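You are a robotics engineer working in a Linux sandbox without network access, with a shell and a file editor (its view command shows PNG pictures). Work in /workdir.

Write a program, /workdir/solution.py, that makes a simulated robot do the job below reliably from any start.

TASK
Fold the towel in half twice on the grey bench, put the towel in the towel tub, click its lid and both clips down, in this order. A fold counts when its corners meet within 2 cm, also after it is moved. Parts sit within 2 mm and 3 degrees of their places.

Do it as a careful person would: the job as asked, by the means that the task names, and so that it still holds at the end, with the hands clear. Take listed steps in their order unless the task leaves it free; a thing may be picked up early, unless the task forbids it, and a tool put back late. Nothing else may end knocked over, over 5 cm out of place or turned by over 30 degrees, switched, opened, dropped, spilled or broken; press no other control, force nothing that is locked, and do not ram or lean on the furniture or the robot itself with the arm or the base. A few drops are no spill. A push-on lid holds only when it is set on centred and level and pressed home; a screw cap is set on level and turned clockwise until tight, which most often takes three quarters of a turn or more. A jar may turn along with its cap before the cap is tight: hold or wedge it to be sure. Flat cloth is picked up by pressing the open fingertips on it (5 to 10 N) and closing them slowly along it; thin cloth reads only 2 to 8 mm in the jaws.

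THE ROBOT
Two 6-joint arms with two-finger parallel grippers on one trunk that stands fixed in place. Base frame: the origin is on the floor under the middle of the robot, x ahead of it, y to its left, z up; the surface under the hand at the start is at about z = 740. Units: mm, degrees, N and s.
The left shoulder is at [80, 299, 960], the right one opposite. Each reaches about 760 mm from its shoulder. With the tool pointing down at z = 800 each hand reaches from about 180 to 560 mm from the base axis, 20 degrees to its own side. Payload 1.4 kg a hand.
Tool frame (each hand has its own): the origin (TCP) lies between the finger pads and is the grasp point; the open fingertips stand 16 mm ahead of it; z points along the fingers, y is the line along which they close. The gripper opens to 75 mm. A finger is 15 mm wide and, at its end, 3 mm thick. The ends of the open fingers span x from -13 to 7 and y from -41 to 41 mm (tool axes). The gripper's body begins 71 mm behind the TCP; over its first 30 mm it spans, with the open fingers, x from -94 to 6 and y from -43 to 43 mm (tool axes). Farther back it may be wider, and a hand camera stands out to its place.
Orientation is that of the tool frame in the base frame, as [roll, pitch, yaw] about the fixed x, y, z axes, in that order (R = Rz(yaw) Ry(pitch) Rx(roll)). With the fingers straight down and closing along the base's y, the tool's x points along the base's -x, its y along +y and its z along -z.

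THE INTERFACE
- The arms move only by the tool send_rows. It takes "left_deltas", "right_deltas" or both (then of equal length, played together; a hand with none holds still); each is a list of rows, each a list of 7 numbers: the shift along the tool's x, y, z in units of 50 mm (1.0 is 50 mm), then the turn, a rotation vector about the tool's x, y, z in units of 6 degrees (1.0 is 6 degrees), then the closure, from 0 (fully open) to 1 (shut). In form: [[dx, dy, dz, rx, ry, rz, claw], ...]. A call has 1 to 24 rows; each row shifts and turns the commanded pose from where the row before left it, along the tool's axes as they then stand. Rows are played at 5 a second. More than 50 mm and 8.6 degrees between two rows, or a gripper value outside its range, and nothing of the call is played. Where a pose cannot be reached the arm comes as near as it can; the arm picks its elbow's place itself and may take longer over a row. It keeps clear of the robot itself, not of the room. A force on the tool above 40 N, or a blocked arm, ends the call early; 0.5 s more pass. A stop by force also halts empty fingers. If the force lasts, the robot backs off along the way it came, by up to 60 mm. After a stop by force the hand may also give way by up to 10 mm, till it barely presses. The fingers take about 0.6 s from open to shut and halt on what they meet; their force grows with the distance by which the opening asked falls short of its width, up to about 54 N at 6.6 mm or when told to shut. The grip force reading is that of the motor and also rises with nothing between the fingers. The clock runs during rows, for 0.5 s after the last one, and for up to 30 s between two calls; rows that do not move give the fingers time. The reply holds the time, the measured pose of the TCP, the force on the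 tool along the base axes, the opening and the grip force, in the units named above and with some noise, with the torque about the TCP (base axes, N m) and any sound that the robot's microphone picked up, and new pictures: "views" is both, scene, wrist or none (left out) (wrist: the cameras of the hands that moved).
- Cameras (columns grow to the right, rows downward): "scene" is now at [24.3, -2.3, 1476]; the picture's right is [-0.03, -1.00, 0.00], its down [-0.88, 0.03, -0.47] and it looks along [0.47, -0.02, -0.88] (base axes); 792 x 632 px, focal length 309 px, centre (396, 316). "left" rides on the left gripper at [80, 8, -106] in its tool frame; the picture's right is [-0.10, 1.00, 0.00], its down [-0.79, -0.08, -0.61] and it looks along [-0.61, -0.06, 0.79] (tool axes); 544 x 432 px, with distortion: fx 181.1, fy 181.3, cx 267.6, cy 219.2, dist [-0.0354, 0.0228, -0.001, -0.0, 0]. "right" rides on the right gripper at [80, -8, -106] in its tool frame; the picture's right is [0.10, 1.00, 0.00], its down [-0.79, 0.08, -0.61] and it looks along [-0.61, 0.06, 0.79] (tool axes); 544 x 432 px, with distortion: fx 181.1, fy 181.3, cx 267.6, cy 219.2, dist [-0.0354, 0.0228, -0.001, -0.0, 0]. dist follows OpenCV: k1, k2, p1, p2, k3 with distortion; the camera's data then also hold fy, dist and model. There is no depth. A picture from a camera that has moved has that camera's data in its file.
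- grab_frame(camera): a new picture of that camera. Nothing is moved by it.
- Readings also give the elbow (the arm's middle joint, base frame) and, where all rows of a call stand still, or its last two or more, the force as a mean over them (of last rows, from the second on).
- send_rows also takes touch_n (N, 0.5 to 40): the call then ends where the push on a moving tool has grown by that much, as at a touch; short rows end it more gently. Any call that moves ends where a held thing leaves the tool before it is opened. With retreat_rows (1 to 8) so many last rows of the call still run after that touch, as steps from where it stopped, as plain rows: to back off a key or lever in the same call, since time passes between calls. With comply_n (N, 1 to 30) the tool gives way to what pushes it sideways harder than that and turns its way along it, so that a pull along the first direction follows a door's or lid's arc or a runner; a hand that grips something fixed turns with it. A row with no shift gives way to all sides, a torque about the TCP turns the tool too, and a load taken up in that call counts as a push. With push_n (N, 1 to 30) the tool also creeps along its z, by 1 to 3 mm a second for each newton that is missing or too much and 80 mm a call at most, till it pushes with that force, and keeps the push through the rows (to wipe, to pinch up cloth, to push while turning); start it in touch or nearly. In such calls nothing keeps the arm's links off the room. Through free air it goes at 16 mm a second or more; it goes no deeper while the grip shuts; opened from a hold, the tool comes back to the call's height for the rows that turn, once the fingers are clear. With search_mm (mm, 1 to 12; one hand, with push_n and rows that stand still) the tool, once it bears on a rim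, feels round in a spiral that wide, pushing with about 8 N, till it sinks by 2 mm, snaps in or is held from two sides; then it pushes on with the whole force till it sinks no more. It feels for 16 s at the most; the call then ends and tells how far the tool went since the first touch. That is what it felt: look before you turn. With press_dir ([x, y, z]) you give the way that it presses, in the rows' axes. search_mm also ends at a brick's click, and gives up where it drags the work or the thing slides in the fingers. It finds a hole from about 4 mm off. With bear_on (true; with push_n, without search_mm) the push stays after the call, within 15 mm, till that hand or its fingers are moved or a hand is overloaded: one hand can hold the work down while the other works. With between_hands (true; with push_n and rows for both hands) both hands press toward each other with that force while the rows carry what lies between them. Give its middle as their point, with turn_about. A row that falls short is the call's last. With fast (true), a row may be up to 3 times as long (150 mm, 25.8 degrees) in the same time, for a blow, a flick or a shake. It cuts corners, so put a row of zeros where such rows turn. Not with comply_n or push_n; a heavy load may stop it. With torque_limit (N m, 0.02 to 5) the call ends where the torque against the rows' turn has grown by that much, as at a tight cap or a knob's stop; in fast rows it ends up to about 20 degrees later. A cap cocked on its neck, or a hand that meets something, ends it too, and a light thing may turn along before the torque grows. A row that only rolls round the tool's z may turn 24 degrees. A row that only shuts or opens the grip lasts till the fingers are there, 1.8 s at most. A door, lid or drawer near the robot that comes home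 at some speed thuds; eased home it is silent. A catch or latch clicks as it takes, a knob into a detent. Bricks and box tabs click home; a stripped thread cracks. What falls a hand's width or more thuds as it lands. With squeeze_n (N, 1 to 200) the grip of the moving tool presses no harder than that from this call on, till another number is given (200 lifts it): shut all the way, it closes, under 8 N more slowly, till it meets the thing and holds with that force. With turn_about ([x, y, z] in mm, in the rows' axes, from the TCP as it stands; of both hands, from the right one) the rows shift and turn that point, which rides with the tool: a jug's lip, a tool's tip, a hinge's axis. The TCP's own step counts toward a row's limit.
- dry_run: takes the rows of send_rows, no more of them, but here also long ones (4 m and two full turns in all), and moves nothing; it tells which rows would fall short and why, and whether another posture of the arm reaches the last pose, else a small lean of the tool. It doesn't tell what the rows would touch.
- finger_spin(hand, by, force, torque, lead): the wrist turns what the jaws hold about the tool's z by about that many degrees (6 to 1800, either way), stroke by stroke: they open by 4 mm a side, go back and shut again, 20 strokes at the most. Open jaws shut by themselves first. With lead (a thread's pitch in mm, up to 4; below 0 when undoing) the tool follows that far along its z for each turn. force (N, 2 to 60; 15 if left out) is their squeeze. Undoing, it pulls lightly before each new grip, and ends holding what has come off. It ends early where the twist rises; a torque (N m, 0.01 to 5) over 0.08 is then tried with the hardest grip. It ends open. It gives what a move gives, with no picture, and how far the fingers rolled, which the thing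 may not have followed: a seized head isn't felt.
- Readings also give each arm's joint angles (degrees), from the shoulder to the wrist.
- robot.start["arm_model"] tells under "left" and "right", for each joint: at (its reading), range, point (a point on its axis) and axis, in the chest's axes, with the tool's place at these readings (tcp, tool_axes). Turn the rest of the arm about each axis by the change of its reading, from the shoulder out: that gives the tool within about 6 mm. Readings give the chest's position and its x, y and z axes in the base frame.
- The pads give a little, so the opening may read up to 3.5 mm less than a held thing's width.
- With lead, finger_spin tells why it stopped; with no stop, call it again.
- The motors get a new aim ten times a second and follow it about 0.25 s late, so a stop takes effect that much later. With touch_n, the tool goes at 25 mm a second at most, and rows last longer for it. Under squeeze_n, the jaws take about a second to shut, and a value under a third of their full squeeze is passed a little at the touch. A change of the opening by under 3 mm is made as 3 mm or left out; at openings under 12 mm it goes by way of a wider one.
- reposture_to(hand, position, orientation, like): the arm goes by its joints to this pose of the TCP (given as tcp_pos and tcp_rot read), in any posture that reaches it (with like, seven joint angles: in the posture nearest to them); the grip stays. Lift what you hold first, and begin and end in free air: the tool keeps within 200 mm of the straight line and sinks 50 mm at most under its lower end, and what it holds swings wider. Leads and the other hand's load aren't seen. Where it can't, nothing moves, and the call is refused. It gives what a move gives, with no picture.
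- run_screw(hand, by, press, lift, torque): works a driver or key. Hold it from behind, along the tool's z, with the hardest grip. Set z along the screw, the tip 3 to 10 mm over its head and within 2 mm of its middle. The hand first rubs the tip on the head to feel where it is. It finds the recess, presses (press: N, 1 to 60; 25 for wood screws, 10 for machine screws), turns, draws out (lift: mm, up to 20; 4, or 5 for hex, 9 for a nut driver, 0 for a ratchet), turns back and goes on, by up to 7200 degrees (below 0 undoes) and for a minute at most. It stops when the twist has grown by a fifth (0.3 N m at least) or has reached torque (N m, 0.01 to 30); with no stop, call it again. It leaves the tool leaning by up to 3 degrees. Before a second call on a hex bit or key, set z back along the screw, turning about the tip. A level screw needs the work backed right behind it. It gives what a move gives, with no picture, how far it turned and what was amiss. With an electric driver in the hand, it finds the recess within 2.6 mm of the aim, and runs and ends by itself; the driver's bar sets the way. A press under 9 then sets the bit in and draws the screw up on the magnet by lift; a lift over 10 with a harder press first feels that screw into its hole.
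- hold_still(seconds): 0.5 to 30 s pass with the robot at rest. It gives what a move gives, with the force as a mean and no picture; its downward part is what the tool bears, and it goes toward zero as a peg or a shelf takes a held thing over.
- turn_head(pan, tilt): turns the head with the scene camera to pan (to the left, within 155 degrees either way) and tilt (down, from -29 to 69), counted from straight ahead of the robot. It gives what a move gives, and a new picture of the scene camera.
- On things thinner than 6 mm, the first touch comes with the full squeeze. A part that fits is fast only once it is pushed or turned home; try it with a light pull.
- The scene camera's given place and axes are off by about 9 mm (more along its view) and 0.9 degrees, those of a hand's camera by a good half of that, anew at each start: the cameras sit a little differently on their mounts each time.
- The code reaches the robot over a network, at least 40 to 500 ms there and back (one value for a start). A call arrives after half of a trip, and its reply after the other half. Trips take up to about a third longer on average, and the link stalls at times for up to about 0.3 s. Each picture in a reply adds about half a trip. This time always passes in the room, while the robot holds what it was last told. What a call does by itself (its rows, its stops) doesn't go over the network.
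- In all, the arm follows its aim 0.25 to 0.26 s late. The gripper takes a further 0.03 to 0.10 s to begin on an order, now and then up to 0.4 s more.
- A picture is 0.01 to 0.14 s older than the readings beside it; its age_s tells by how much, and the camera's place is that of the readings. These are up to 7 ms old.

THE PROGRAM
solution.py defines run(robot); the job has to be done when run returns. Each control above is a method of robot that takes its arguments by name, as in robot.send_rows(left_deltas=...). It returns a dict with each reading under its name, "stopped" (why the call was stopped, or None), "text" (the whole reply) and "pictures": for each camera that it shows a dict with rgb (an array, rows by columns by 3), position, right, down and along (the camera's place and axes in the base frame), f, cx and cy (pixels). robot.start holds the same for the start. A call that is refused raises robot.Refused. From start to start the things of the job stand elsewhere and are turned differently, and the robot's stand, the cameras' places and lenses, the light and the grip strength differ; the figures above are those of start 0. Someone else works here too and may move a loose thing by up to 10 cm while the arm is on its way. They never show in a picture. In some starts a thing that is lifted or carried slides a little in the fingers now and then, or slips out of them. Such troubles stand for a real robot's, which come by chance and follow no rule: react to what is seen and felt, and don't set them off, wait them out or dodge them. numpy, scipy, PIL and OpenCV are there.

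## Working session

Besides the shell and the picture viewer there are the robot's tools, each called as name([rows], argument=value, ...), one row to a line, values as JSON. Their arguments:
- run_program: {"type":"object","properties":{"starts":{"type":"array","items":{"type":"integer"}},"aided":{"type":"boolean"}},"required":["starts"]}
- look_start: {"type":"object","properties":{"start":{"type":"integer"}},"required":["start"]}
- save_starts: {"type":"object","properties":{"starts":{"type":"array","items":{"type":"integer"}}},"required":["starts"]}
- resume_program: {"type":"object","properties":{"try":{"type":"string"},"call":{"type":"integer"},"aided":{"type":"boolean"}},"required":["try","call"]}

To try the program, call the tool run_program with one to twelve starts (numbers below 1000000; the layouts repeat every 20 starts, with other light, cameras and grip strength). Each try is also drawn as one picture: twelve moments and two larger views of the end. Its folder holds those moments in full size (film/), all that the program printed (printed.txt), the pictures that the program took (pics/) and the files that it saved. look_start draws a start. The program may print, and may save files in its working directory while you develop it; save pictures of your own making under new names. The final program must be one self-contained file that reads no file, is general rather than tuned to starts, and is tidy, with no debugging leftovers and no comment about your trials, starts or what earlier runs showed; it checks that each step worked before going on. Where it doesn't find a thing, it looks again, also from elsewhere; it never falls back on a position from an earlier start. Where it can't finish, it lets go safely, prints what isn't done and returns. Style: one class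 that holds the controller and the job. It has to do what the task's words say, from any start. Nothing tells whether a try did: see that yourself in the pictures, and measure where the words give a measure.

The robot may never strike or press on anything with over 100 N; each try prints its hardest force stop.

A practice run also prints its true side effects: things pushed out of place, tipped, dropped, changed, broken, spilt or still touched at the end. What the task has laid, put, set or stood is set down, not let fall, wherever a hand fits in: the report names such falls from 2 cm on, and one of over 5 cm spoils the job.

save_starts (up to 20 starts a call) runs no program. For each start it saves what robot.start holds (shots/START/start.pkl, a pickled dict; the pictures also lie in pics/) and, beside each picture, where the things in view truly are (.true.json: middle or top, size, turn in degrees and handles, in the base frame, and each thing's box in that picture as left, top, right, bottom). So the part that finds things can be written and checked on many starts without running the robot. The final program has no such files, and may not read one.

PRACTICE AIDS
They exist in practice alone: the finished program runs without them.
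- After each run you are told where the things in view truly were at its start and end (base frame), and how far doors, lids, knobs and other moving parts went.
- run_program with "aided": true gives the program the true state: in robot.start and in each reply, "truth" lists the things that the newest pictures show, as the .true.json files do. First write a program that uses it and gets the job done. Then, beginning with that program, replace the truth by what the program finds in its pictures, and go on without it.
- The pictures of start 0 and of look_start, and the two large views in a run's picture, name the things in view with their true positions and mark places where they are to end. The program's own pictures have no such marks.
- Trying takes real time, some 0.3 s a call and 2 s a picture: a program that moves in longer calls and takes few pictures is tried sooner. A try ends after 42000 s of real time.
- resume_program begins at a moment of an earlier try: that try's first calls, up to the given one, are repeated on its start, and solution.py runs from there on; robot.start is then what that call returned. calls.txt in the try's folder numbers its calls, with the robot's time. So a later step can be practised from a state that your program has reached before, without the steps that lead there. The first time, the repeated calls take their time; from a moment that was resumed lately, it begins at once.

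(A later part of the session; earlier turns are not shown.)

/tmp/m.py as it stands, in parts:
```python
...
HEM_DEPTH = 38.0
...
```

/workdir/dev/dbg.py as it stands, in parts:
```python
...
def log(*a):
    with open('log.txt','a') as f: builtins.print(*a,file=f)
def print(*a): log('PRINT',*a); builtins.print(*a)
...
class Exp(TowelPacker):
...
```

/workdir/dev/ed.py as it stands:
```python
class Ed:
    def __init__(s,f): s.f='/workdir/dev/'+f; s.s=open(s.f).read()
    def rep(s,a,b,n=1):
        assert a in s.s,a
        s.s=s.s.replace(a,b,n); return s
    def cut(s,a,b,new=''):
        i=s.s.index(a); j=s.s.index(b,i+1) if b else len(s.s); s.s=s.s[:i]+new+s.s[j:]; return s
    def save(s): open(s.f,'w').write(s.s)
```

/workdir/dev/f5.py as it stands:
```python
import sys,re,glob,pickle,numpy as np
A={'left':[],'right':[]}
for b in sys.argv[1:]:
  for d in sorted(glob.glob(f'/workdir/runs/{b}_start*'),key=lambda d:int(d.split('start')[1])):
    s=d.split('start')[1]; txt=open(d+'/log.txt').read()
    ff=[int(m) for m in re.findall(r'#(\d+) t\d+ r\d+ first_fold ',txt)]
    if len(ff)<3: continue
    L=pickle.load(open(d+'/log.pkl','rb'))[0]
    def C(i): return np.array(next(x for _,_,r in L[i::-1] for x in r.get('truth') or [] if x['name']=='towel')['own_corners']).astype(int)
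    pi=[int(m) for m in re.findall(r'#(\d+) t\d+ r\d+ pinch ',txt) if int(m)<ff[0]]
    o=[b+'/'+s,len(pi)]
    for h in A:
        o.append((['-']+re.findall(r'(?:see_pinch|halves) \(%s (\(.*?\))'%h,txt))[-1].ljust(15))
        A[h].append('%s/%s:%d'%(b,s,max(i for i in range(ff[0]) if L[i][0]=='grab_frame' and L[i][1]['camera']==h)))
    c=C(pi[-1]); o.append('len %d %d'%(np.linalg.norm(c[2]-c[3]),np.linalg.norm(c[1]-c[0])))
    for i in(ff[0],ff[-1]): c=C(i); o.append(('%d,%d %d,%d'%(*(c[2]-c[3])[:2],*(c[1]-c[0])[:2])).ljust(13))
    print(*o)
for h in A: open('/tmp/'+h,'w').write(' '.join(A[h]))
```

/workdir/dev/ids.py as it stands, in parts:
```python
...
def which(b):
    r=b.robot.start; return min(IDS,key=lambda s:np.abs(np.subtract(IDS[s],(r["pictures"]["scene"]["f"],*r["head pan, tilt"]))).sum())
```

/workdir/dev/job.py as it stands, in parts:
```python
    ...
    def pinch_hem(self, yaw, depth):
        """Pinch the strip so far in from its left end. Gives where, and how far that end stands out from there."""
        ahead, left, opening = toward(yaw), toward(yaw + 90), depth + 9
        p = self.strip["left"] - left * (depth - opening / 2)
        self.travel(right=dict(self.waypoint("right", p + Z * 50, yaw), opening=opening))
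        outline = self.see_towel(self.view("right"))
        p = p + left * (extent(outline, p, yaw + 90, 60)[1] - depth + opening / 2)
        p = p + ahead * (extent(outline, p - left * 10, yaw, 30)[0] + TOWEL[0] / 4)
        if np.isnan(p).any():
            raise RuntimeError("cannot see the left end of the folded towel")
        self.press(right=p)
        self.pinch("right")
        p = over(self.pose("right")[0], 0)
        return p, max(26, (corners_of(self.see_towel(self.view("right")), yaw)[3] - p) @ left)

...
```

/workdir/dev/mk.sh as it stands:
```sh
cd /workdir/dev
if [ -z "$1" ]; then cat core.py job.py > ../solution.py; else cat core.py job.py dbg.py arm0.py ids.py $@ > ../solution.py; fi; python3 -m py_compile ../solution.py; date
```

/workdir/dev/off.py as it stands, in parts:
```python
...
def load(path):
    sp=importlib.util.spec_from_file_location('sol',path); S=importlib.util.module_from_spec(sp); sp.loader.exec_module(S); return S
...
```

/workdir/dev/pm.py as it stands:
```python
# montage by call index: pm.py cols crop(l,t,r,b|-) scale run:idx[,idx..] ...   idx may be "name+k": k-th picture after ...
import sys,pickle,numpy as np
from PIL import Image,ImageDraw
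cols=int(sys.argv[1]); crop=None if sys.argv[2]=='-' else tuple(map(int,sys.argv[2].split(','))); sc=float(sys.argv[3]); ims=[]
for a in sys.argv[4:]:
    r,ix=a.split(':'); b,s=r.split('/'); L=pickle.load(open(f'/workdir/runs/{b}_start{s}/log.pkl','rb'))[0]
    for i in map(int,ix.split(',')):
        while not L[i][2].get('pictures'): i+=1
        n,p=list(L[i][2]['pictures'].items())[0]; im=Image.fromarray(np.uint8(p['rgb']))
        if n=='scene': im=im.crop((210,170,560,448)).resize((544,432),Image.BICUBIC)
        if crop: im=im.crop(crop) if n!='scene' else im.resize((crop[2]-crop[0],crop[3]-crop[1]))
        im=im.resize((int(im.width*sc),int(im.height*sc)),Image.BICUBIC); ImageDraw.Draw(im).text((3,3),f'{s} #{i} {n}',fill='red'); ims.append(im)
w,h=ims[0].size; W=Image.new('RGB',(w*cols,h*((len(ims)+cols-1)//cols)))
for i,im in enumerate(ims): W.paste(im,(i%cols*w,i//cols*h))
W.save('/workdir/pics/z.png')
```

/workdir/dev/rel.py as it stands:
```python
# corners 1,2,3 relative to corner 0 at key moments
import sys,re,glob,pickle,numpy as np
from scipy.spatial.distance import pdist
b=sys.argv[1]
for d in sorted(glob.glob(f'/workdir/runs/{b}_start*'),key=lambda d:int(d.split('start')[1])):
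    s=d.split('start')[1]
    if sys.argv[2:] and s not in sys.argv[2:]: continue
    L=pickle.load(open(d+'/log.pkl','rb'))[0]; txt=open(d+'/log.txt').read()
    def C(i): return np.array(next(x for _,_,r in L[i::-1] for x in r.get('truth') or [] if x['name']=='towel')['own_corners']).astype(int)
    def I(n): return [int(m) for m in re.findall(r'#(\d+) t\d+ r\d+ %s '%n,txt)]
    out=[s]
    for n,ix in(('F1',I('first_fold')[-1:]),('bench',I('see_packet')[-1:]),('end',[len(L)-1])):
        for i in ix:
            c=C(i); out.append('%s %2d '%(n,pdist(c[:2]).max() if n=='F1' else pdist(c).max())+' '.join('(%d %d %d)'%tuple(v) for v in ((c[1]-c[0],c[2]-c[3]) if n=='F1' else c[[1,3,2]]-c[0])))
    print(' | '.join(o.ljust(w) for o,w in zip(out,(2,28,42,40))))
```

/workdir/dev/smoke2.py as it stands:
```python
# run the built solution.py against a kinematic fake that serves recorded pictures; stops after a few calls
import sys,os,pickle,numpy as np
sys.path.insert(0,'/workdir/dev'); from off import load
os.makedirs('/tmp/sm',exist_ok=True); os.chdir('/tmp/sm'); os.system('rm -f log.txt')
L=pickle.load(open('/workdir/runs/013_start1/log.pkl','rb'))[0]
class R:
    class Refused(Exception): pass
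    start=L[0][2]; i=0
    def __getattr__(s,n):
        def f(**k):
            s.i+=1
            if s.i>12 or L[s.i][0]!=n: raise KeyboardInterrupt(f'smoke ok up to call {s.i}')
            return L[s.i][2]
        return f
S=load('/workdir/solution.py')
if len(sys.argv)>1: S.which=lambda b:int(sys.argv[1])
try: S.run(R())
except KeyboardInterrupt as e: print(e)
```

```bash
cd /workdir/dev; python3 - <<'E'
from ed import Ed
e=Ed('job.py')
e.rep('max(26, (corners_of','max(depth - 12, (corners_of')
e.save()
E
cat > v6.py <<'E'
def variant(b):
    global BOTH_LAYERS,LONGEST_FLAP,HEM_DEPTH
    BOTH_LAYERS,LONGEST_FLAP=1.0,99
    HEM_DEPTH+={0:-12,1:-6,2:6,4:13,5:-12,6:-6,7:6,8:13,10:-6,13:13,16:-12,19:0}[which(b)]
    print('depth',HEM_DEPTH)
    Exp.EXTRA={'second_fold':['right']}
    Exp.put_lid_on=Exp.close_clips=Exp.return_tub=lambda s:None
E
sh mk.sh v6.py; python3 smoke2.py | tail -1
```

```text
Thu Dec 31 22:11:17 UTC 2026
smoke ok up to call 9
```

run_program(starts=[0,1,2,4,5,6,7,8,10,13,16,19], aided=true)

```text
start 0: the program ran to its end; ended at 97 s after 43 calls; force stops 0; side effects: none; picture: runs/027_start0/film.png
truly, at the start (base frame, mm): towel middle [389.0, -105.0, 742.0], its own corners [[247.0, -282.0, 743.0], [527.0, -281.0, 741.0], [538.0, 70.0, 741.0], [243.0, 71.0, 741.0]], 95% lying open; grey bench top [469.0, 350.0, 740.0], turned -90.0 degrees; towel tub top [608.0, 284.0, 744.0], turned -103.0 degrees; towel tub middle [608.0, 284.0, 769.0], turned -103.0 degrees; blue tub lid middle [340.0, 230.0, 758.0], turned 95.0 degrees; right tub clip middle [328.0, 362.0, 754.0], turned to 99.8 degrees (shut 0.0, open 100.0); left tub clip middle [352.0, 98.0, 754.0], turned to 99.8 degrees (shut 0.0, open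 100.0); crumpled t-shirt middle [372.0, 545.0, 770.0], its own corners (two of the hem, then the upper outer ends) [[295.0, 565.0, 742.0], [361.0, 516.0, 744.0], [360.0, 459.0, 741.0], [317.0, 634.0, 741.0]], the middle of its top edge [471.0, 520.0, 749.0], 18% lying open
truly, at the end (base frame, mm): towel middle [395.0, -211.0, 747.0], its own corners [[321.0, -313.0, 745.0], [325.0, -313.0, 740.0], [294.0, -175.0, 741.0], [342.0, -312.0, 746.0]], 31% lying open; grey bench top [469.0, 350.0, 740.0], turned -90.0 degrees; towel tub top [608.0, 284.0, 744.0], turned -103.0 degrees; towel tub middle [608.0, 284.0, 769.0], turned -103.0 degrees; blue tub lid middle [340.0, 230.0, 758.0], turned 95.0 degrees; crumpled t-shirt middle [372.0, 545.0, 770.0], its own corners (two of the hem, then the upper outer ends) [[295.0, 565.0, 742.0], [361.0, 516.0, 744.0], [360.0, 459.0, 741.0], [317.0, 634.0, 741.0]], the middle of its top edge [471.0, 520.0, 749.0], 18% lying open; right tub clip middle [328.0, 362.0, 754.0], turned to 99.8 degrees (shut 0.0, open 100.0); folded orange t-shirt middle [372.0, 835.0, 771.0], turned -89.0 degrees; folded orange t-shirt middle [381.0, 828.0, 750.0], turned -91.0 degrees
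truly, parts that move: right tub clip turns from 0 (shut) to 100 (open) degrees: 99.8 at the start, 99.8 to 99.8 on the way, 99.8 at the end; left tub clip turns from 0 (shut) to 100 (open) degrees: 99.8 at the start, 99.8 to 99.8 on the way, 99.8 at the end
depth 26.0
Stopped: the corners of the towel do not meet. Not done: fold it again, put it in the tub, click the lid on, click both clips down, slide the tub back.

start 1: the program ran to its end; ended at 88 s after 43 calls; force stops 0; side effects: none; picture: runs/027_start1/film.png
truly, at the start (base frame, mm): towel middle [389.0, -105.0, 742.0], its own corners [[247.0, -282.0, 743.0], [527.0, -281.0, 741.0], [538.0, 70.0, 741.0], [243.0, 71.0, 741.0]], 95% lying open; grey bench top [469.0, 350.0, 740.0], turned -90.0 degrees; towel tub top [600.0, 241.0, 744.0], turned -95.0 degrees; towel tub middle [600.0, 241.0, 769.0], turned -95.0 degrees; blue tub lid middle [337.0, 254.0, 758.0], turned -92.0 degrees; right tub clip middle [333.0, 121.0, 754.0], turned to 99.9 degrees (shut 0.0, open 100.0); left tub clip middle [340.0, 386.0, 754.0], turned to 99.9 degrees (shut 0.0, open 100.0); crumpled t-shirt middle [372.0, 545.0, 770.0], its own corners (two of the hem, then the upper outer ends) [[295.0, 565.0, 742.0], [361.0, 516.0, 744.0], [360.0, 459.0, 741.0], [317.0, 634.0, 741.0]], the middle of its top edge [471.0, 520.0, 749.0], 18% lying open
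truly, at the end (base frame, mm): towel middle [394.0, -204.0, 747.0], its own corners [[324.0, -308.0, 743.0], [331.0, -307.0, 741.0], [319.0, -122.0, 743.0], [341.0, -306.0, 765.0]], 29% lying open; grey bench top [469.0, 350.0, 740.0], turned -90.0 degrees; towel tub top [600.0, 241.0, 744.0], turned -95.0 degrees; towel tub middle [600.0, 241.0, 769.0], turned -95.0 degrees; blue tub lid middle [337.0, 254.0, 758.0], turned -92.0 degrees; crumpled t-shirt middle [372.0, 545.0, 770.0], its own corners (two of the hem, then the upper outer ends) [[295.0, 565.0, 742.0], [361.0, 516.0, 744.0], [360.0, 459.0, 741.0], [317.0, 634.0, 741.0]], the middle of its top edge [471.0, 520.0, 749.0], 18% lying open; left tub clip middle [340.0, 386.0, 754.0], turned to 99.9 degrees (shut 0.0, open 100.0); folded orange t-shirt middle [372.0, 835.0, 771.0], turned -89.0 degrees; folded orange t-shirt middle [381.0, 828.0, 750.0], turned -91.0 degrees
truly, parts that move: right tub clip turns from 0 (shut) to 100 (open) degrees: 99.9 at the start, 99.9 to 99.9 on the way, 99.9 at the end; left tub clip turns from 0 (shut) to 100 (open) degrees: 99.9 at the start, 99.9 to 99.9 on the way, 99.9 at the end
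depth 32.0
Stopped: the corners of the towel do not meet. Not done: fold it again, put it in the tub, click the lid on, click both clips down, slide the tub back.

start 2: the program ran to its end; ended at 218 s after 96 calls; force stops 0; side effects: none; picture: runs/027_start2/film.png
truly, at the start (base frame, mm): towel middle [339.0, -205.0, 742.0], its own corners [[197.0, -382.0, 743.0], [477.0, -381.0, 741.0], [488.0, -30.0, 741.0], [193.0, -29.0, 741.0]], 95% lying open; grey bench top [419.0, 250.0, 740.0], turned -90.0 degrees; towel tub top [569.0, 120.0, 744.0], turned 92.0 degrees; towel tub middle [569.0, 120.0, 769.0], turned 92.0 degrees; blue tub lid middle [284.0, 181.0, 758.0], turned -87.0 degrees; crumpled t-shirt middle [322.0, 445.0, 770.0], its own corners (two of the hem, then the upper outer ends) [[245.0, 465.0, 742.0], [311.0, 416.0, 744.0], [310.0, 359.0, 741.0], [267.0, 534.0, 741.0]], the middle of its top edge [421.0, 420.0, 749.0], 18% lying open; left tub clip middle [278.0, 313.0, 754.0], turned to 99.9 degrees (shut 0.0, open 100.0); right tub clip middle [290.0, 49.0, 754.0], turned to 99.9 degrees (shut 0.0, open 100.0); folded orange t-shirt middle [322.0, 735.0, 771.0], turned -89.0 degrees; folded orange t-shirt middle [331.0, 728.0, 750.0], turned -91.0 degrees
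truly, at the end (base frame, mm): towel middle [374.0, -108.0, 747.0], its own corners [[310.0, -201.0, 751.0], [311.0, -201.0, 745.0], [313.0, -193.0, 753.0], [312.0, -196.0, 751.0]], 26% lying open; grey bench top [419.0, 250.0, 740.0], turned -90.0 degrees; towel tub top [378.0, -113.0, 744.0], turned 91.0 degrees; towel tub middle [378.0, -113.0, 769.0], turned 91.0 degrees; blue tub lid middle [284.0, 181.0, 758.0], turned -87.0 degrees; crumpled t-shirt middle [322.0, 445.0, 770.0], its own corners (two of the hem, then the upper outer ends) [[245.0, 465.0, 742.0], [311.0, 416.0, 744.0], [310.0, 359.0, 741.0], [267.0, 534.0, 741.0]], the middle of its top edge [421.0, 420.0, 749.0], 18% lying open; folded orange t-shirt middle [322.0, 735.0, 771.0], turned -89.0 degrees; folded orange t-shirt middle [331.0, 728.0, 750.0], turned -91.0 degrees; left tub clip middle [278.0, 313.0, 754.0], turned to 99.9 degrees (shut 0.0, open 100.0)
truly, parts that move: left tub clip turns from 0 (shut) to 100 (open) degrees: 99.9 at the start, 99.9 to 99.9 on the way, 99.9 at the end; right tub clip turns from 0 (shut) to 100 (open) degrees: 99.9 at the start, 99.9 to 99.9 on the way, 99.9 at the end
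depth 44.0
The towel lies folded in the tub, and the lid and both clips are down.

start 4: the program ran to its end; ended at 155 s after 76 calls; force stops 0; side effects: none; picture: runs/027_start4/film.png
truly, at the start (base frame, mm): towel middle [389.0, -155.0, 742.0], its own corners [[247.0, -332.0, 743.0], [527.0, -331.0, 741.0], [538.0, 20.0, 741.0], [243.0, 21.0, 741.0]], 95% lying open; grey bench top [469.0, 300.0, 740.0], turned -90.0 degrees; towel tub top [599.0, 161.0, 744.0], turned 96.0 degrees; towel tub middle [599.0, 161.0, 769.0], turned 96.0 degrees; blue tub lid middle [336.0, 170.0, 758.0], turned -86.0 degrees; crumpled t-shirt middle [372.0, 495.0, 770.0], its own corners (two of the hem, then the upper outer ends) [[295.0, 515.0, 742.0], [361.0, 466.0, 744.0], [360.0, 409.0, 741.0], [317.0, 584.0, 741.0]], the middle of its top edge [471.0, 470.0, 749.0], 18% lying open; right tub clip middle [345.0, 38.0, 754.0], turned to 99.9 degrees (shut 0.0, open 100.0); left tub clip middle [328.0, 303.0, 754.0], turned to 99.9 degrees (shut 0.0, open 100.0); folded orange t-shirt middle [372.0, 785.0, 771.0], turned -89.0 degrees; folded orange t-shirt middle [381.0, 778.0, 750.0], turned -91.0 degrees
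truly, at the end (base frame, mm): towel middle [393.0, -304.0, 738.0], its own corners [[320.0, -362.0, 700.0], [324.0, -358.0, 697.0], [325.0, -375.0, 724.0], [324.0, -372.0, 703.0]], 23% lying open; grey bench top [469.0, 300.0, 740.0], turned -90.0 degrees; towel tub top [599.0, 161.0, 744.0], turned 96.0 degrees; towel tub middle [599.0, 161.0, 769.0], turned 96.0 degrees; blue tub lid middle [336.0, 170.0, 758.0], turned -86.0 degrees; crumpled t-shirt middle [372.0, 495.0, 770.0], its own corners (two of the hem, then the upper outer ends) [[295.0, 515.0, 742.0], [361.0, 466.0, 744.0], [360.0, 409.0, 741.0], [317.0, 584.0, 741.0]], the middle of its top edge [471.0, 470.0, 749.0], 18% lying open; folded orange t-shirt middle [372.0, 785.0, 771.0], turned -89.0 degrees; left tub clip middle [328.0, 303.0, 754.0], turned to 99.9 degrees (shut 0.0, open 100.0); folded orange t-shirt middle [381.0, 778.0, 750.0], turned -91.0 degrees
truly, parts that move: right tub clip turns from 0 (shut) to 100 (open) degrees: 99.9 at the start, 99.9 to 99.9 on the way, 99.9 at the end; left tub clip turns from 0 (shut) to 100 (open) degrees: 99.9 at the start, 99.9 to 99.9 on the way, 99.9 at the end
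depth 51.0
Stopped: the corners of the towel do not meet. Not done: fold it again, put it in the tub, click the lid on, click both clips down, slide the tub back.

start 5: the program ran to its end; ended at 115 s after 43 calls; force stops 0; side effects: none; picture: runs/027_start5/film.png
truly, at the start (base frame, mm): towel middle [407.0, -41.0, 742.0], its own corners [[253.0, -208.0, 743.0], [532.0, -227.0, 741.0], [568.0, 123.0, 741.0], [273.0, 145.0, 741.0]], 94% lying open; grey bench top [519.0, 400.0, 740.0], turned -90.0 degrees; towel tub top [672.0, 378.0, 744.0], turned -8.0 degrees; towel tub middle [672.0, 378.0, 769.0], turned -8.0 degrees; blue tub lid middle [380.0, 329.0, 758.0], turned -95.0 degrees; left tub clip middle [391.0, 461.0, 754.0], turned to 99.9 degrees (shut 0.0, open 100.0); right tub clip middle [369.0, 197.0, 754.0], turned to 99.9 degrees (shut 0.0, open 100.0); crumpled t-shirt middle [422.0, 595.0, 770.0], its own corners (two of the hem, then the upper outer ends) [[345.0, 615.0, 742.0], [411.0, 566.0, 744.0], [410.0, 509.0, 741.0], [367.0, 684.0, 741.0]], the middle of its top edge [521.0, 570.0, 749.0], 18% lying open
truly, at the end (base frame, mm): towel middle [400.0, -138.0, 747.0], its own corners [[330.0, -246.0, 745.0], [336.0, -246.0, 741.0], [296.0, -100.0, 741.0], [347.0, -231.0, 747.0]], 32% lying open; grey bench top [519.0, 400.0, 740.0], turned -90.0 degrees; towel tub top [672.0, 378.0, 744.0], turned -8.0 degrees; towel tub middle [672.0, 378.0, 769.0], turned -8.0 degrees; blue tub lid middle [380.0, 329.0, 758.0], turned -95.0 degrees; crumpled t-shirt middle [422.0, 595.0, 770.0], its own corners (two of the hem, then the upper outer ends) [[345.0, 615.0, 742.0], [411.0, 566.0, 744.0], [410.0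, 509.0, 741.0], [367.0, 684.0, 741.0]], the middle of its top edge [521.0, 570.0, 749.0], 18% lying open; left tub clip middle [391.0, 461.0, 754.0], turned to 99.9 degrees (shut 0.0, open 100.0); folded orange t-shirt middle [422.0, 885.0, 771.0], turned -89.0 degrees; folded orange t-shirt middle [431.0, 878.0, 750.0], turned -91.0 degrees; right tub clip middle [369.0, 197.0, 754.0], turned to 99.9 degrees (shut 0.0, open 100.0)
truly, parts that move: left tub clip turns from 0 (shut) to 100 (open) degrees: 99.9 at the start, 99.9 to 99.9 on the way, 99.9 at the end; right tub clip turns from 0 (shut) to 100 (open) degrees: 99.9 at the start, 99.9 to 99.9 on the way, 99.9 at the end
depth 26.0
Stopped: the corners of the towel do not meet. Not done: fold it again, put it in the tub, click the lid on, click both clips down, slide the tub back.

start 6: the program ran to its end; ended at 163 s after 67 calls; force stops 0; side effects: none; picture: runs/027_start6/film.png
truly, at the start (base frame, mm): towel middle [389.0, -155.0, 742.0], its own corners [[247.0, -332.0, 743.0], [527.0, -331.0, 741.0], [538.0, 20.0, 741.0], [243.0, 21.0, 741.0]], 95% lying open; grey bench top [469.0, 300.0, 740.0], turned -90.0 degrees; towel tub top [614.0, 160.0, 744.0], turned 168.0 degrees; towel tub middle [614.0, 160.0, 769.0], turned 168.0 degrees; blue tub lid middle [332.0, 173.0, 758.0], turned -92.0 degrees; right tub clip middle [327.0, 40.0, 754.0], turned to 99.9 degrees (shut 0.0, open 100.0); left tub clip middle [337.0, 305.0, 754.0], turned to 99.9 degrees (shut 0.0, open 100.0); crumpled t-shirt middle [372.0, 495.0, 770.0], its own corners (two of the hem, then the upper outer ends) [[295.0, 515.0, 742.0], [361.0, 466.0, 744.0], [360.0, 409.0, 741.0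], [317.0, 584.0, 741.0]], the middle of its top edge [471.0, 470.0, 749.0], 18% lying open
truly, at the end (base frame, mm): towel middle [384.0, -96.0, 756.0], its own corners [[339.0, -156.0, 762.0], [347.0, -154.0, 755.0], [370.0, -94.0, 745.0], [323.0, -149.0, 778.0]], 23% lying open; grey bench top [469.0, 300.0, 740.0], turned -90.0 degrees; towel tub top [381.0, -104.0, 744.0], turned -179.0 degrees; towel tub middle [381.0, -104.0, 769.0], turned -179.0 degrees; blue tub lid middle [332.0, 173.0, 758.0], turned -92.0 degrees; crumpled t-shirt middle [372.0, 495.0, 770.0], its own corners (two of the hem, then the upper outer ends) [[295.0, 515.0, 742.0], [361.0, 466.0, 744.0], [360.0, 409.0, 741.0], [317.0, 584.0, 741.0]], the middle of its top edge [471.0, 470.0, 749.0], 18% lying open; folded orange t-shirt middle [372.0, 785.0, 771.0], turned -89.0 degrees; folded orange t-shirt middle [381.0, 778.0, 750.0], turned -91.0 degrees; left tub clip middle [337.0, 305.0, 754.0], turned to 99.9 degrees (shut 0.0, open 100.0)
truly, parts that move: right tub clip turns from 0 (shut) to 100 (open) degrees: 99.9 at the start, 99.9 to 99.9 on the way, 99.9 at the end; left tub clip turns from 0 (shut) to 100 (open) degrees: 99.9 at the start, 99.9 to 99.9 on the way, 99.9 at the end
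depth 32.0
The towel lies folded in the tub, and the lid and both clips are down.

start 7: the program ran to its end; ended at 164 s after 67 calls; force stops 0; side effects: none; picture: runs/027_start7/film.png
truly, at the start (base frame, mm): towel middle [389.0, -155.0, 742.0], its own corners [[247.0, -332.0, 743.0], [527.0, -331.0, 741.0], [538.0, 20.0, 741.0], [243.0, 21.0, 741.0]], 95% lying open; grey bench top [469.0, 300.0, 740.0], turned -90.0 degrees; towel tub top [595.0, 138.0, 744.0], turned -3.0 degrees; towel tub middle [595.0, 138.0, 769.0], turned -3.0 degrees; blue tub lid middle [339.0, 156.0, 758.0], turned -94.0 degrees; right tub clip middle [331.0, 24.0, 754.0], turned to 99.9 degrees (shut 0.0, open 100.0); left tub clip middle [347.0, 289.0, 754.0], turned to 99.9 degrees (shut 0.0, open 100.0); crumpled t-shirt middle [372.0, 495.0, 770.0], its own corners (two of the hem, then the upper outer ends) [[295.0, 515.0, 742.0], [361.0, 466.0, 744.0], [360.0, 409.0, 741.0], [317.0, 584.0, 741.0]], the middle of its top edge [471.0, 470.0, 749.0], 18% lying open
truly, at the end (base frame, mm): towel middle [382.0, -115.0, 747.0], its own corners [[297.0, -185.0, 748.0], [301.0, -180.0, 750.0], [293.0, -181.0, 745.0], [292.0, -184.0, 746.0]], 27% lying open; grey bench top [469.0, 300.0, 740.0], turned -90.0 degrees; towel tub top [377.0, -119.0, 744.0], turned 0.0 degrees; towel tub middle [377.0, -119.0, 769.0], turned 0.0 degrees; blue tub lid middle [339.0, 156.0, 758.0], turned -94.0 degrees; crumpled t-shirt middle [372.0, 495.0, 770.0], its own corners (two of the hem, then the upper outer ends) [[295.0, 515.0, 742.0], [361.0, 466.0, 744.0], [360.0, 409.0, 741.0], [317.0, 584.0, 741.0]], the middle of its top edge [471.0, 470.0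, 749.0], 18% lying open; folded orange t-shirt middle [372.0, 785.0, 771.0], turned -89.0 degrees; folded orange t-shirt middle [381.0, 778.0, 750.0], turned -91.0 degrees; left tub clip middle [347.0, 289.0, 754.0], turned to 99.9 degrees (shut 0.0, open 100.0)
truly, parts that move: right tub clip turns from 0 (shut) to 100 (open) degrees: 99.9 at the start, 99.9 to 99.9 on the way, 99.9 at the end; left tub clip turns from 0 (shut) to 100 (open) degrees: 99.9 at the start, 99.9 to 99.9 on the way, 99.9 at the end
depth 44.0
The towel lies folded in the tub, and the lid and both clips are down.

start 8: the program ran to its end; ended at 166 s after 67 calls; force stops 0; side effects: none; picture: runs/027_start8/film.png
truly, at the start (base frame, mm): towel middle [413.0, -111.0, 742.0], its own corners [[268.0, -286.0, 743.0], [549.0, -289.0, 741.0], [564.0, 62.0, 741.0], [269.0, 67.0, 741.0]], 94% lying open; grey bench top [469.0, 300.0, 740.0], turned -90.0 degrees; towel tub top [602.0, 266.0, 744.0], turned -3.0 degrees; towel tub middle [602.0, 266.0, 769.0], turned -3.0 degrees; blue tub lid middle [335.0, 210.0, 758.0], turned -97.0 degrees; crumpled t-shirt middle [372.0, 495.0, 770.0], its own corners (two of the hem, then the upper outer ends) [[295.0, 515.0, 742.0], [361.0, 466.0, 744.0], [360.0, 409.0, 741.0], [317.0, 584.0, 741.0]], the middle of its top edge [471.0, 470.0, 749.0], 18% lying open; right tub clip middle [319.0, 79.0, 754.0], turned to 99.9 degrees (shut 0.0, open 100.0); left tub clip middle [351.0, 342.0, 754.0], turned to 99.9 degrees (shut 0.0, open 100.0); folded orange t-shirt middle [372.0, 785.0, 771.0], turned -89.0 degrees; folded orange t-shirt middle [381.0, 778.0, 750.0], turned -91.0 degrees
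truly, at the end (base frame, mm): towel middle [387.0, -67.0, 748.0], its own corners [[305.0, -140.0, 747.0], [304.0, -130.0, 750.0], [299.0, -134.0, 745.0], [299.0, -136.0, 747.0]], 26% lying open; grey bench top [469.0, 300.0, 740.0], turned -90.0 degrees; towel tub top [383.0, -67.0, 744.0], turned 1.0 degrees; towel tub middle [383.0, -67.0, 769.0], turned 1.0 degrees; blue tub lid middle [335.0, 210.0, 758.0], turned -97.0 degrees; crumpled t-shirt middle [372.0, 495.0, 770.0], its own corners (two of the hem, then the upper outer ends) [[295.0, 515.0, 742.0], [361.0, 466.0, 744.0], [360.0, 409.0, 741.0], [317.0, 584.0, 741.0]], the middle of its top edge [471.0, 470.0, 749.0], 18% lying open; left tub clip middle [351.0, 342.0, 754.0], turned to 99.9 degrees (shut 0.0, open 100.0); folded orange t-shirt middle [372.0, 785.0, 771.0], turned -89.0 degrees; folded orange t-shirt middle [381.0, 778.0, 750.0], turned -91.0 degrees
truly, parts that move: right tub clip turns from 0 (shut) to 100 (open) degrees: 99.9 at the start, 99.9 to 99.9 on the way, 99.9 at the end; left tub clip turns from 0 (shut) to 100 (open) degrees: 99.9 at the start, 99.9 to 99.9 on the way, 99.9 at the end
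depth 51.0
The towel lies folded in the tub, and the lid and both clips are down.

start 10: the program ran to its end; ended at 156 s after 69 calls; force stops 0; side effects: none; picture: runs/027_start10/film.png
truly, at the start (base frame, mm): towel middle [401.0, -167.0, 742.0], its own corners [[258.0, -343.0, 743.0], [539.0, -343.0, 741.0], [550.0, 8.0, 741.0], [255.0, 10.0, 741.0]], 93% lying open; grey bench top [469.0, 300.0, 740.0], turned -90.0 degrees; towel tub top [584.0, 193.0, 744.0], turned 93.0 degrees; towel tub middle [584.0, 193.0, 769.0], turned 93.0 degrees; blue tub lid middle [340.0, 162.0, 758.0], turned -87.0 degrees; right tub clip middle [347.0, 30.0, 754.0], turned to 99.9 degrees (shut 0.0, open 100.0); left tub clip middle [334.0, 294.0, 754.0], turned to 99.9 degrees (shut 0.0, open 100.0); crumpled t-shirt middle [372.0, 495.0, 770.0], its own corners (two of the hem, then the upper outer ends) [[295.0, 515.0, 742.0], [361.0, 466.0, 744.0], [360.0, 409.0, 741.0], [317.0, 584.0, 741.0]], the middle of its top edge [471.0, 470.0, 749.0], 18% lying open
truly, at the end (base frame, mm): towel middle [377.0, -118.0, 750.0], its own corners [[314.0, -201.0, 749.0], [316.0, -200.0, 745.0], [323.0, -198.0, 751.0], [321.0, -214.0, 749.0]], 26% lying open; grey bench top [469.0, 300.0, 740.0], turned -90.0 degrees; towel tub top [383.0, -127.0, 744.0], turned 91.0 degrees; towel tub middle [383.0, -127.0, 769.0], turned 91.0 degrees; blue tub lid middle [340.0, 162.0, 758.0], turned -87.0 degrees; crumpled t-shirt middle [372.0, 495.0, 770.0], its own corners (two of the hem, then the upper outer ends) [[295.0, 515.0, 742.0], [361.0, 466.0, 744.0], [360.0, 409.0, 741.0], [317.0, 584.0, 741.0]], the middle of its top edge [471.0, 470.0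, 749.0], 18% lying open; folded orange t-shirt middle [372.0, 785.0, 771.0], turned -89.0 degrees; folded orange t-shirt middle [381.0, 778.0, 750.0], turned -91.0 degrees; left tub clip middle [334.0, 294.0, 754.0], turned to 99.9 degrees (shut 0.0, open 100.0)
truly, parts that move: right tub clip turns from 0 (shut) to 100 (open) degrees: 99.9 at the start, 99.9 to 99.9 on the way, 99.9 at the end; left tub clip turns from 0 (shut) to 100 (open) degrees: 99.9 at the start, 99.9 to 99.9 on the way, 99.9 at the end
depth 32.0
The towel lies folded in the tub, and the lid and both clips are down.

start 13: the program ran to its end; ended at 165 s after 67 calls; force stops 0; side effects: none; picture: runs/027_start13/film.png
truly, at the start (base frame, mm): towel middle [405.0, -31.0, 742.0], its own corners [[252.0, -199.0, 743.0], [532.0, -215.0, 741.0], [564.0, 135.0, 741.0], [270.0, 153.0, 741.0]], 94% lying open; grey bench top [519.0, 400.0, 740.0], turned -90.0 degrees; towel tub top [643.0, 328.0, 744.0], turned -7.0 degrees; towel tub middle [643.0, 328.0, 769.0], turned -7.0 degrees; blue tub lid middle [387.0, 296.0, 758.0], turned -92.0 degrees; right tub clip middle [382.0, 163.0, 754.0], turned to 99.9 degrees (shut 0.0, open 100.0); left tub clip middle [392.0, 428.0, 754.0], turned to 99.9 degrees (shut 0.0, open 100.0); crumpled t-shirt middle [422.0, 595.0, 770.0], its own corners (two of the hem, then the upper outer ends) [[345.0, 615.0, 742.0], [411.0, 566.0, 744.0], [410.0, 509.0, 741.0], [367.0, 684.0, 741.0]], the middle of its top edge [521.0, 570.0, 749.0], 18% lying open
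truly, at the end (base frame, mm): towel middle [409.0, -28.0, 748.0], its own corners [[322.0, -98.0, 745.0], [319.0, -88.0, 750.0], [329.0, -87.0, 745.0], [320.0, -93.0, 745.0]], 26% lying open; grey bench top [519.0, 400.0, 740.0], turned -90.0 degrees; towel tub top [398.0, -27.0, 744.0], turned 0.0 degrees; towel tub middle [398.0, -27.0, 769.0], turned 0.0 degrees; blue tub lid middle [387.0, 296.0, 758.0], turned -92.0 degrees; crumpled t-shirt middle [422.0, 595.0, 770.0], its own corners (two of the hem, then the upper outer ends) [[345.0, 615.0, 742.0], [411.0, 566.0, 744.0], [410.0, 509.0, 741.0], [367.0, 684.0, 741.0]], the middle of its top edge [521.0, 570.0, 749.0], 18% lying open; left tub clip middle [392.0, 428.0, 754.0], turned to 99.9 degrees (shut 0.0, open 100.0); folded orange t-shirt middle [422.0, 885.0, 771.0], turned -89.0 degrees; folded orange t-shirt middle [431.0, 878.0, 750.0], turned -91.0 degrees
truly, parts that move: right tub clip turns from 0 (shut) to 100 (open) degrees: 99.9 at the start, 99.9 to 99.9 on the way, 99.9 at the end; left tub clip turns from 0 (shut) to 100 (open) degrees: 99.9 at the start, 99.9 to 99.9 on the way, 99.9 at the end
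depth 51.0
The towel lies folded in the tub, and the lid and both clips are down.

start 16: the program ran to its end; ended at 89 s after 44 calls; force stops 0; side effects: none; picture: runs/027_start16/film.png
truly, at the start (base frame, mm): towel middle [395.0, -116.0, 742.0], its own corners [[253.0, -294.0, 743.0], [534.0, -292.0, 741.0], [543.0, 59.0, 741.0], [248.0, 59.0, 741.0]], 93% lying open; grey bench top [469.0, 350.0, 740.0], turned -90.0 degrees; towel tub top [600.0, 267.0, 744.0], turned -85.0 degrees; towel tub middle [600.0, 267.0, 769.0], turned -85.0 degrees; blue tub lid middle [336.0, 231.0, 758.0], turned 84.0 degrees; left tub clip middle [322.0, 99.0, 754.0], turned to 99.8 degrees (shut 0.0, open 100.0); right tub clip middle [350.0, 363.0, 754.0], turned to 99.8 degrees (shut 0.0, open 100.0); crumpled t-shirt middle [372.0, 545.0, 770.0], its own corners (two of the hem, then the upper outer ends) [[295.0, 565.0, 742.0], [361.0, 516.0, 744.0], [360.0, 459.0, 741.0], [317.0, 634.0, 741.0]], the middle of its top edge [471.0, 520.0, 749.0], 18% lying open
truly, at the end (base frame, mm): towel middle [384.0, -220.0, 748.0], its own corners [[317.0, -318.0, 741.0], [326.0, -318.0, 738.0], [309.0, -152.0, 745.0], [322.0, -281.0, 763.0]], 28% lying open; grey bench top [469.0, 350.0, 740.0], turned -90.0 degrees; towel tub top [600.0, 267.0, 744.0], turned -85.0 degrees; towel tub middle [600.0, 267.0, 769.0], turned -85.0 degrees; blue tub lid middle [336.0, 231.0, 758.0], turned 84.0 degrees; crumpled t-shirt middle [372.0, 545.0, 770.0], its own corners (two of the hem, then the upper outer ends) [[295.0, 565.0, 742.0], [361.0, 516.0, 744.0], [360.0, 459.0, 741.0], [317.0, 634.0, 741.0]], the middle of its top edge [471.0, 520.0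, 749.0], 18% lying open; right tub clip middle [350.0, 363.0, 754.0], turned to 99.8 degrees (shut 0.0, open 100.0); folded orange t-shirt middle [372.0, 835.0, 771.0], turned -89.0 degrees; folded orange t-shirt middle [381.0, 828.0, 750.0], turned -91.0 degrees
truly, parts that move: left tub clip turns from 0 (shut) to 100 (open) degrees: 99.8 at the start, 99.8 to 99.8 on the way, 99.8 at the end; right tub clip turns from 0 (shut) to 100 (open) degrees: 99.8 at the start, 99.8 to 99.8 on the way, 99.8 at the end
depth 26.0
Stopped: the corners of the towel do not meet. Not done: fold it again, put it in the tub, click the lid on, click both clips down, slide the tub back.

start 19: the program ran to its end; ended at 163 s after 69 calls; force stops 0; side effects: none; picture: runs/027_start19/film.png
truly, at the start (base frame, mm): towel middle [370.0, -190.0, 742.0], its own corners [[233.0, -372.0, 743.0], [513.0, -362.0, 741.0], [513.0, -11.0, 741.0], [218.0, -19.0, 741.0]], 94% lying open; grey bench top [469.0, 250.0, 740.0], turned -90.0 degrees; towel tub top [620.0, 154.0, 744.0], turned -92.0 degrees; towel tub middle [620.0, 154.0, 769.0], turned -92.0 degrees; blue tub lid middle [355.0, 149.0, 758.0], turned -92.0 degrees; right tub clip middle [351.0, 17.0, 754.0], turned to 99.9 degrees (shut 0.0, open 100.0); left tub clip middle [359.0, 282.0, 754.0], turned to 99.9 degrees (shut 0.0, open 100.0); crumpled t-shirt middle [372.0, 445.0, 770.0], its own corners (two of the hem, then the upper outer ends) [[295.0, 465.0, 742.0], [361.0, 416.0, 744.0], [360.0, 359.0, 741.0], [317.0, 534.0, 741.0]], the middle of its top edge [471.0, 420.0, 749.0], 18% lying open
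truly, at the end (base frame, mm): towel middle [387.0, -106.0, 747.0], its own corners [[322.0, -197.0, 749.0], [324.0, -194.0, 745.0], [324.0, -193.0, 753.0], [320.0, -196.0, 751.0]], 26% lying open; grey bench top [469.0, 250.0, 740.0], turned -90.0 degrees; towel tub top [391.0, -114.0, 744.0], turned -90.0 degrees; towel tub middle [391.0, -114.0, 769.0], turned -90.0 degrees; blue tub lid middle [305.0, 175.0, 758.0], turned -91.0 degrees; crumpled t-shirt middle [372.0, 445.0, 770.0], its own corners (two of the hem, then the upper outer ends) [[295.0, 465.0, 742.0], [361.0, 416.0, 744.0], [360.0, 359.0, 741.0], [317.0, 534.0, 741.0]], the middle of its top edge [471.0, 420.0, 749.0], 18% lying open; folded orange t-shirt middle [372.0, 735.0, 771.0], turned -89.0 degrees; folded orange t-shirt middle [381.0, 728.0, 750.0], turned -91.0 degrees; left tub clip middle [307.0, 307.0, 754.0], turned to 99.9 degrees (shut 0.0, open 100.0)
truly, parts that move: right tub clip turns from 0 (shut) to 100 (open) degrees: 99.9 at the start, 99.9 to 99.9 on the way, 99.9 at the end; left tub clip turns from 0 (shut) to 100 (open) degrees: 99.9 at the start, 99.9 to 99.9 on the way, 99.9 at the end
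depth 38.0
The towel lies folded in the tub, and the lid and both clips are down.
```

```bash
cd /workdir/dev; for s in 0 5 16 1 6 10 19 2 7 4 8 13; do echo -n "$(grep -h 'PRINT depth' ../runs/027_start$s/log.txt | cut -c13-14) $(grep 'pinch_hem (' ../runs/027_start$s/log.txt | sed -E 's/.*740\) ([0-9.]+)\) ([0-9.]+)\)/\1/') "; python3 f2.py 027 | grep "^027 $s " | cut -c5-; done > /tmp/o.txt; cat /tmp/o.txt; python3 rel.py 027 2 7 4 8 13 19 10; grep "see_packet (" ../runs/027_start4/log.txt
```

```text
26 18.7 0 hem [8 6] x 74 moved [9 8 8] o 1.9 1.6 mid [ 61 -45] end [113 -23] [ 1 10] z 11 drag -23 res [138   1] [-27  21]
26 21.5 5 hem [12  9] x 72 moved [8 7 7] o 1.6 1.6 mid [ 69 -39] end [116 -15] [1 6] z 12 drag -4 res [146  15] [-34  17]
26 24.1 16 hem [11  9] x 84 moved [12  7 12] o 2.0 1.8 mid [55 41] end [135  16] [5 6] z 10 drag -26 res [166  37] [-8  5]
32 31 1 hem [14 12] x 74 moved [13  4  4] o 2.2 2.2 mid [56 41] end [149  25] [3 8] z 12 drag -23 res [186   2] [-5 17]
32 28.9 6 hem [14 11] x 78 moved [13  9 13] o 2.1 1.8 mid [109  42] end [131  40] [ 8 13] z 12 drag -32 res [152 -12] [21  6]
32 28.2 10 hem [12  9] x 79 moved [13 10 12] o 2.6 2.2 mid [40 51] end [53 16] [28 13] z 11 drag -4 res [ -5 -26] [17 10]
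38 27.2 19 hem [13  9] x 74 moved [7 7 8] o 4.5 4.2 mid [28 29] end [24 22] [17 27] z 12 drag -16 res [ 3 -2] [ 5 -1]
44 32 2 hem [10  8] x 77 moved [9 7 8] o 5.2 4.6 mid [24 23] end [16 11] [14 24] z 9 drag -29 res [-10  -9] [3 2]
44 32 7 hem [21 18] x 82 moved [8 4 7] o 4.2 4.2 mid [32 35] end [25 24] [13 16] z 15 drag -27 res [ 2 -1] [8 1]
51 39 4 hem [23 20] x 81 moved [18  8 13] o 3.5 3.5 mid [29 36] end [28 21] [10 24] z 9 drag -38 res [ -8 -10] [5 5]
51 40 8 hem [21 17] x 79 moved [23  9 17] o 3.6 3.2 mid [20 25] end [25 11] [12 28] z 13 drag -12 res [19  1] [11  8]
51 39 13 hem [24 21] x 82 moved [20  8 12] o 3.2 3.2 mid [30 35] end [27 23] [ 9 38] z 12 drag -3 res [24  2] [15  7]
2  | F1  6 (1 1 -6) (2 2 -1)      | bench 13 (2 2 -6) (2 1 2) (3 4 7)          | end 11 (1 0 -6) (2 5 0) (3 8 2)         
4  | F1  5 (3 2 -4) (6 2 -1)      | bench 31 (4 4 -3) (4 -10 3) (5 -13 24)     | end 31 (4 4 -3) (4 -10 3) (5 -13 24)    
7  | F1  6 (3 4 -4) (8 3 0)       | bench 18 (4 3 -4) (1 0 4) (7 8 14)         | end 10 (4 5 2) (-5 1 -2) (-4 4 -3)      
8  | F1  8 (7 2 -5) (6 4 -1)      | bench 26 (8 0 -5) (7 1 6) (9 18 15)        | end 10 (-1 10 3) (-6 4 0) (-6 6 -2)     
10 | F1  6 (3 3 -5) (4 3 -1)      | bench 29 (3 3 -5) (10 -25 -8) (16 -5 1)    | end 16 (2 1 -4) (7 -13 0) (9 3 2)       
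13 | F1  6 (4 2 -5) (5 3 -1)      | bench 32 (7 -3 -6) (7 2 2) (11 19 18)      | end 13 (-3 10 5) (-2 5 0) (7 11 0)      
19 | F1  5 (3 1 -5) (7 4 -1)      | bench 17 (2 2 -4) (-1 -3 2) (5 3 13)       | end  8 (2 3 -4) (-2 1 2) (2 4 4)        
```

```bash
cd /workdir/dev; sed -n '/first_fold/,$p' ../runs/027_start4/log.txt | sed -E 's/ r[0-9]+ / /' | cut -c1-150 | head -20; grep -c see_pinch ../runs/027_start*/log.txt | tr '\n' ' ' | sed 's/..\/runs\/027_start//g; s/.log.txt//g'; python3 f5.py 027
```

```text
#51 t104 first_fold  l(298 -40 151) e4 o2.0 r(297 -312 152) e4 o1.8 | d 16 18 354 353 x355 c0(285 -351 756) c3(281 3.0 754) top 903
#52 t108 first_fold  l(470 -41 8.2) e2 o2.0 r(465 -311 7.1) e5 o1.8 | d 4 6 357 357 x359 c0(326 -352 745) c3(321 5.0 742) top 763
#53 t111 first_fold  l(498 -40 52) e8 o30.0 r(495 -311 53) e9 o29.8 | d 5 6 357 357 x359 c0(324 -352 745) c3(319 5.0 742) top 756
    towel_end (left (405 7.0 741))
    towel_end (right (402 -358 741))
#57 t116 second_fold  l(300 329 178) e2 o75.0 | 
#58 t120 pinch_hem  r(403 -12.0 53) e3 o60.8 | 
#60 t123 press  r(400 -16.8 4.7) e4 o60.8 | d 5 6 356 357 x359 c0(324 -352 745) c3(319 4.0 742) top 756
#61 t129 pinch  r(398 -20.9 4.7) e6 o3.5 | d 5 4 351 349 x351 c0(320 -334 745) c3(337 17.0 744) top 765
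    pinch_hem (((398 -20.9 740) 39) 3.5)
#64 t135 second_fold  r(396 -205 103) e3 o3.5 | d 5 14 196 185 x198 c0(320 -333 745) c3(335 -169 852) top 874
#67 t138 second_fold  r(398 -289 9.1) e3 o3.5 | d 5 16 64 70 x70 c0(321 -330 746) c3(328 -268 764) top 789
#69 t142 second_fold  r(398 -354 64) e7 o36.5 | d 6 19 12 28 x25 c0(320 -368 701) c3(325 -378 706) top 755
#70 t144 see_packet  r(419 -238 110) e3 o74.5 | d 6 21 11 31 x27 c0(320 -362 700) c3(324 -372 703) top 755
PRINT Stopped: the corners of the towel do not meet. Not done: fold it again, put it in the tub, click the lid on, click both clips down, slide the tu
#72 t146 release  l(297 329 257) e4 o75.0 | 
#73 t149 park  l(256 558 238) e4 o75.0 | 
#74 t151 release  r(419 -238 184) e6 o74.5 | 
#75 t155 park  r(260 -559 235) e5 o74.5 | 
END d 6 21 11 31 x27 c0(320 -362 700) c3(324 -372 703) top 755 tub(599 161 769 96 0) lid(336 170 750 -86 0) clips 100 100
0:4 1:4 10:5 13:4 16:4 19:5 2:8 4:12 5:4 6:4 7:4 8:4 027/0 1 (129 128 8.0)   (133 131 5.2)   len 259 261 17,0 7,1      5,2 4,0      
027/1 1 (130 126 10.6)  (133 130 7.2)   len 259 261 16,0 5,1      5,2 7,1      
027/2 2 (125 131 1.2)   (134 130 5.0)   len 260 261 8,2 7,-1      2,2 1,1      
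027/4 3 (126 131 9.9)   (132 130 5.8)   len 260 261 18,1 16,2     6,2 3,2      
027/5 1 (130 130 6.1)   (133 131 5.2)   len 265 262 6,4 5,-1      5,3 6,0      
027/6 1 (131 126 7.5)   (134 130 4.1)   len 260 263 3,2 6,0       4,2 3,1      
027/7 1 (131 128 0.25)  (133 131 4.9)   len 259 263 5,4 6,2       8,3 3,4      
027/8 1 (128 129 6.7)   (132 131 4.6)   len 259 263 6,4 4,3       6,4 7,2      
027/10 1 (131 128 9.2)   (132 132 6.0)   len 260 262 14,0 7,3      4,3 3,3      
027/13 1 (129 128 9.6)   (134 132 5.1)   len 259 265 9,2 7,3       5,3 4,2      
027/16 1 (129 129 7.3)   (133 131 5.2)   len 260 261 11,3 5,2      5,2 9,1      
027/19 1 (130 128 7.2)   (134 130 5.3)   len 260 262 10,2 7,3      7,4 3,1      
```

```bash
cd /workdir/dev; for s in 75 69 74 63; do echo -n "025/$s:"; grep " see_packet  r" ../runs/025_start$s/log.txt | tail -1 | sed -E 's/#([0-9]+) .*/\1/'; done > /tmp/a; python3 pm.py 4 150,60,400,330 1.5 $(cat /tmp/a); ls ../runs/025_start75/film
```

```text
00_0s.png
01_17s.png
02_35s.png
03_68s.png
04_94s.png
05_116s.png
06_146s.png
07_162s.png
08_183s.png
09_217s.png
10_256s.png
11_276s.png
```

View /workdir/pics/z.png

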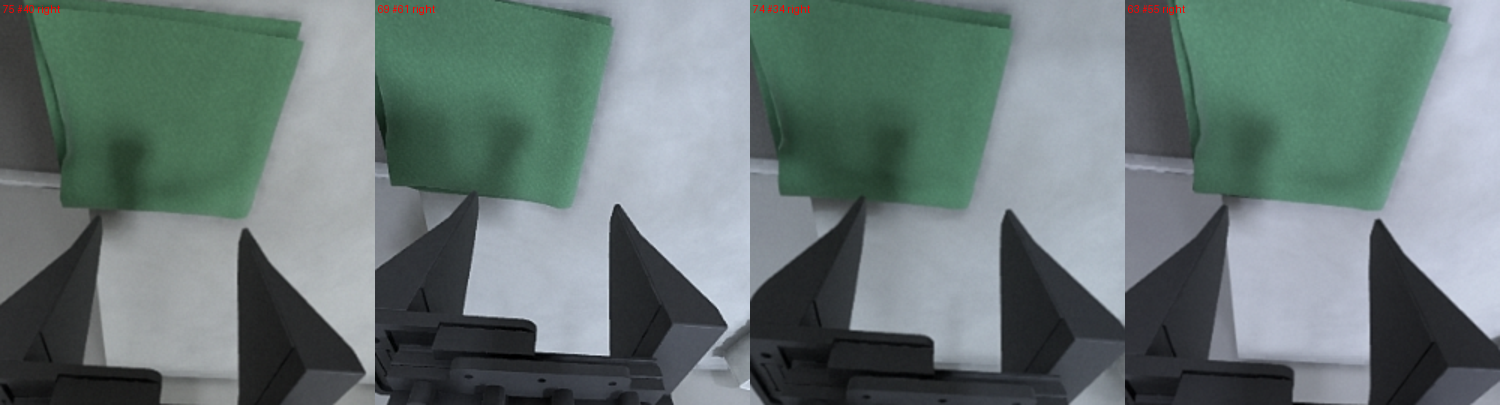

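```bash
cd /workdir/dev; grep -n "goal = over(corner" job_018.py job_019.py job_020.py job.py | cut -c1-150; python3 - <<'E'
import re,glob,pickle,numpy as np
for b,off,dx in (('020',None,0),('025',13,-4),('026',None,-4)):
  for d in sorted(glob.glob(f'/workdir/runs/{b}_start*')):
    txt=open(d+'/log.txt').read(); f=re.findall(r'pinch_hem \(\(\(.*?\) (\S+)\) (\S+)\)',txt)
    ix=[int(m) for m in re.findall(r'#(\d+) t\d+ r\d+ see_packet ',txt)]
    if not ix or b!='020': continue
    L=pickle.load(open(d+'/log.pkl','rb'))[0]
    c=np.array(next(x for _,_,r in L[ix[-1]::-1] for x in r.get('truth') or [] if x['name']=='towel')['own_corners'])
    print(d[-11:],f,(c[[1,3,2]]-c[0]).astype(int).tolist())
E
```

```text
job_018.py:285:        goal = over(corner + ahead * (TOWEL[0] / 4 - 4) + left * (flap + 12 - LAYER_CREEP * self.tub_lie()[1]), 0)
job_019.py:310:        goal = over(corner + ahead * (TOWEL[0] / 4 - 4) + left * (flap + 12 - LAYER_CREEP * self.tub_lie()[1]), 0)
job_020.py:335:        goal = over(corner + ahead * (TOWEL[0] / 4 - 6) + left * (flap + 16), 0)
job.py:332:        goal = over(corner + ahead * (TOWEL[0] / 4 - 4) + left * (flap + 13.5 - 2 * self.tub_lie()[1]), 0)
020_start41 [('28.7', '4.4')] [[5, 2, -4], [0, 1, 3], [4, 6, 11]]
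020_start42 [('29.3', '4.8')] [[3, 2, -4], [-5, 3, 4], [-2, 7, 13]]
020_start43 [('29.3', '4.8')] [[4, 5, -4], [-4, 2, 2], [-1, 6, 10]]
020_start47 [('30', '4.2')] [[8, 2, -4], [-4, 3, 6], [1, 10, 15]]
020_start49 [('28.7', '4.2')] [[12, 5, -1], [-21, 0, -1], [-14, 4, 6]]
020_start50 [('26.8', '4.4')] [[3, 3, -5], [3, -1, 2], [7, 5, 10]]
020_start51 [('28.0', '4.7')] [[4, 5, -4], [-1, 2, 1], [2, 7, 5]]
020_start52 [('26.4', '4.8')] [[28, 38, 2], [3, 1, 3], [5, 7, 6]]
020_start55 [('28.7', '4.4')] [[4, 5, -4], [1, -1, 1], [4, 6, 10]]
020_start57 [('42', '4.3')] [[9, -1, -16], [5, 7, 4], [6, 21, 6]]
020_start58 [('31', '4.2')] [[3, 6, -2], [2, -5, 5], [2, 3, 13]]
020_start59 [('27.7', '4.2')] [[3, 4, -5], [-3, 0, 2], [4, 7, 12]]
```

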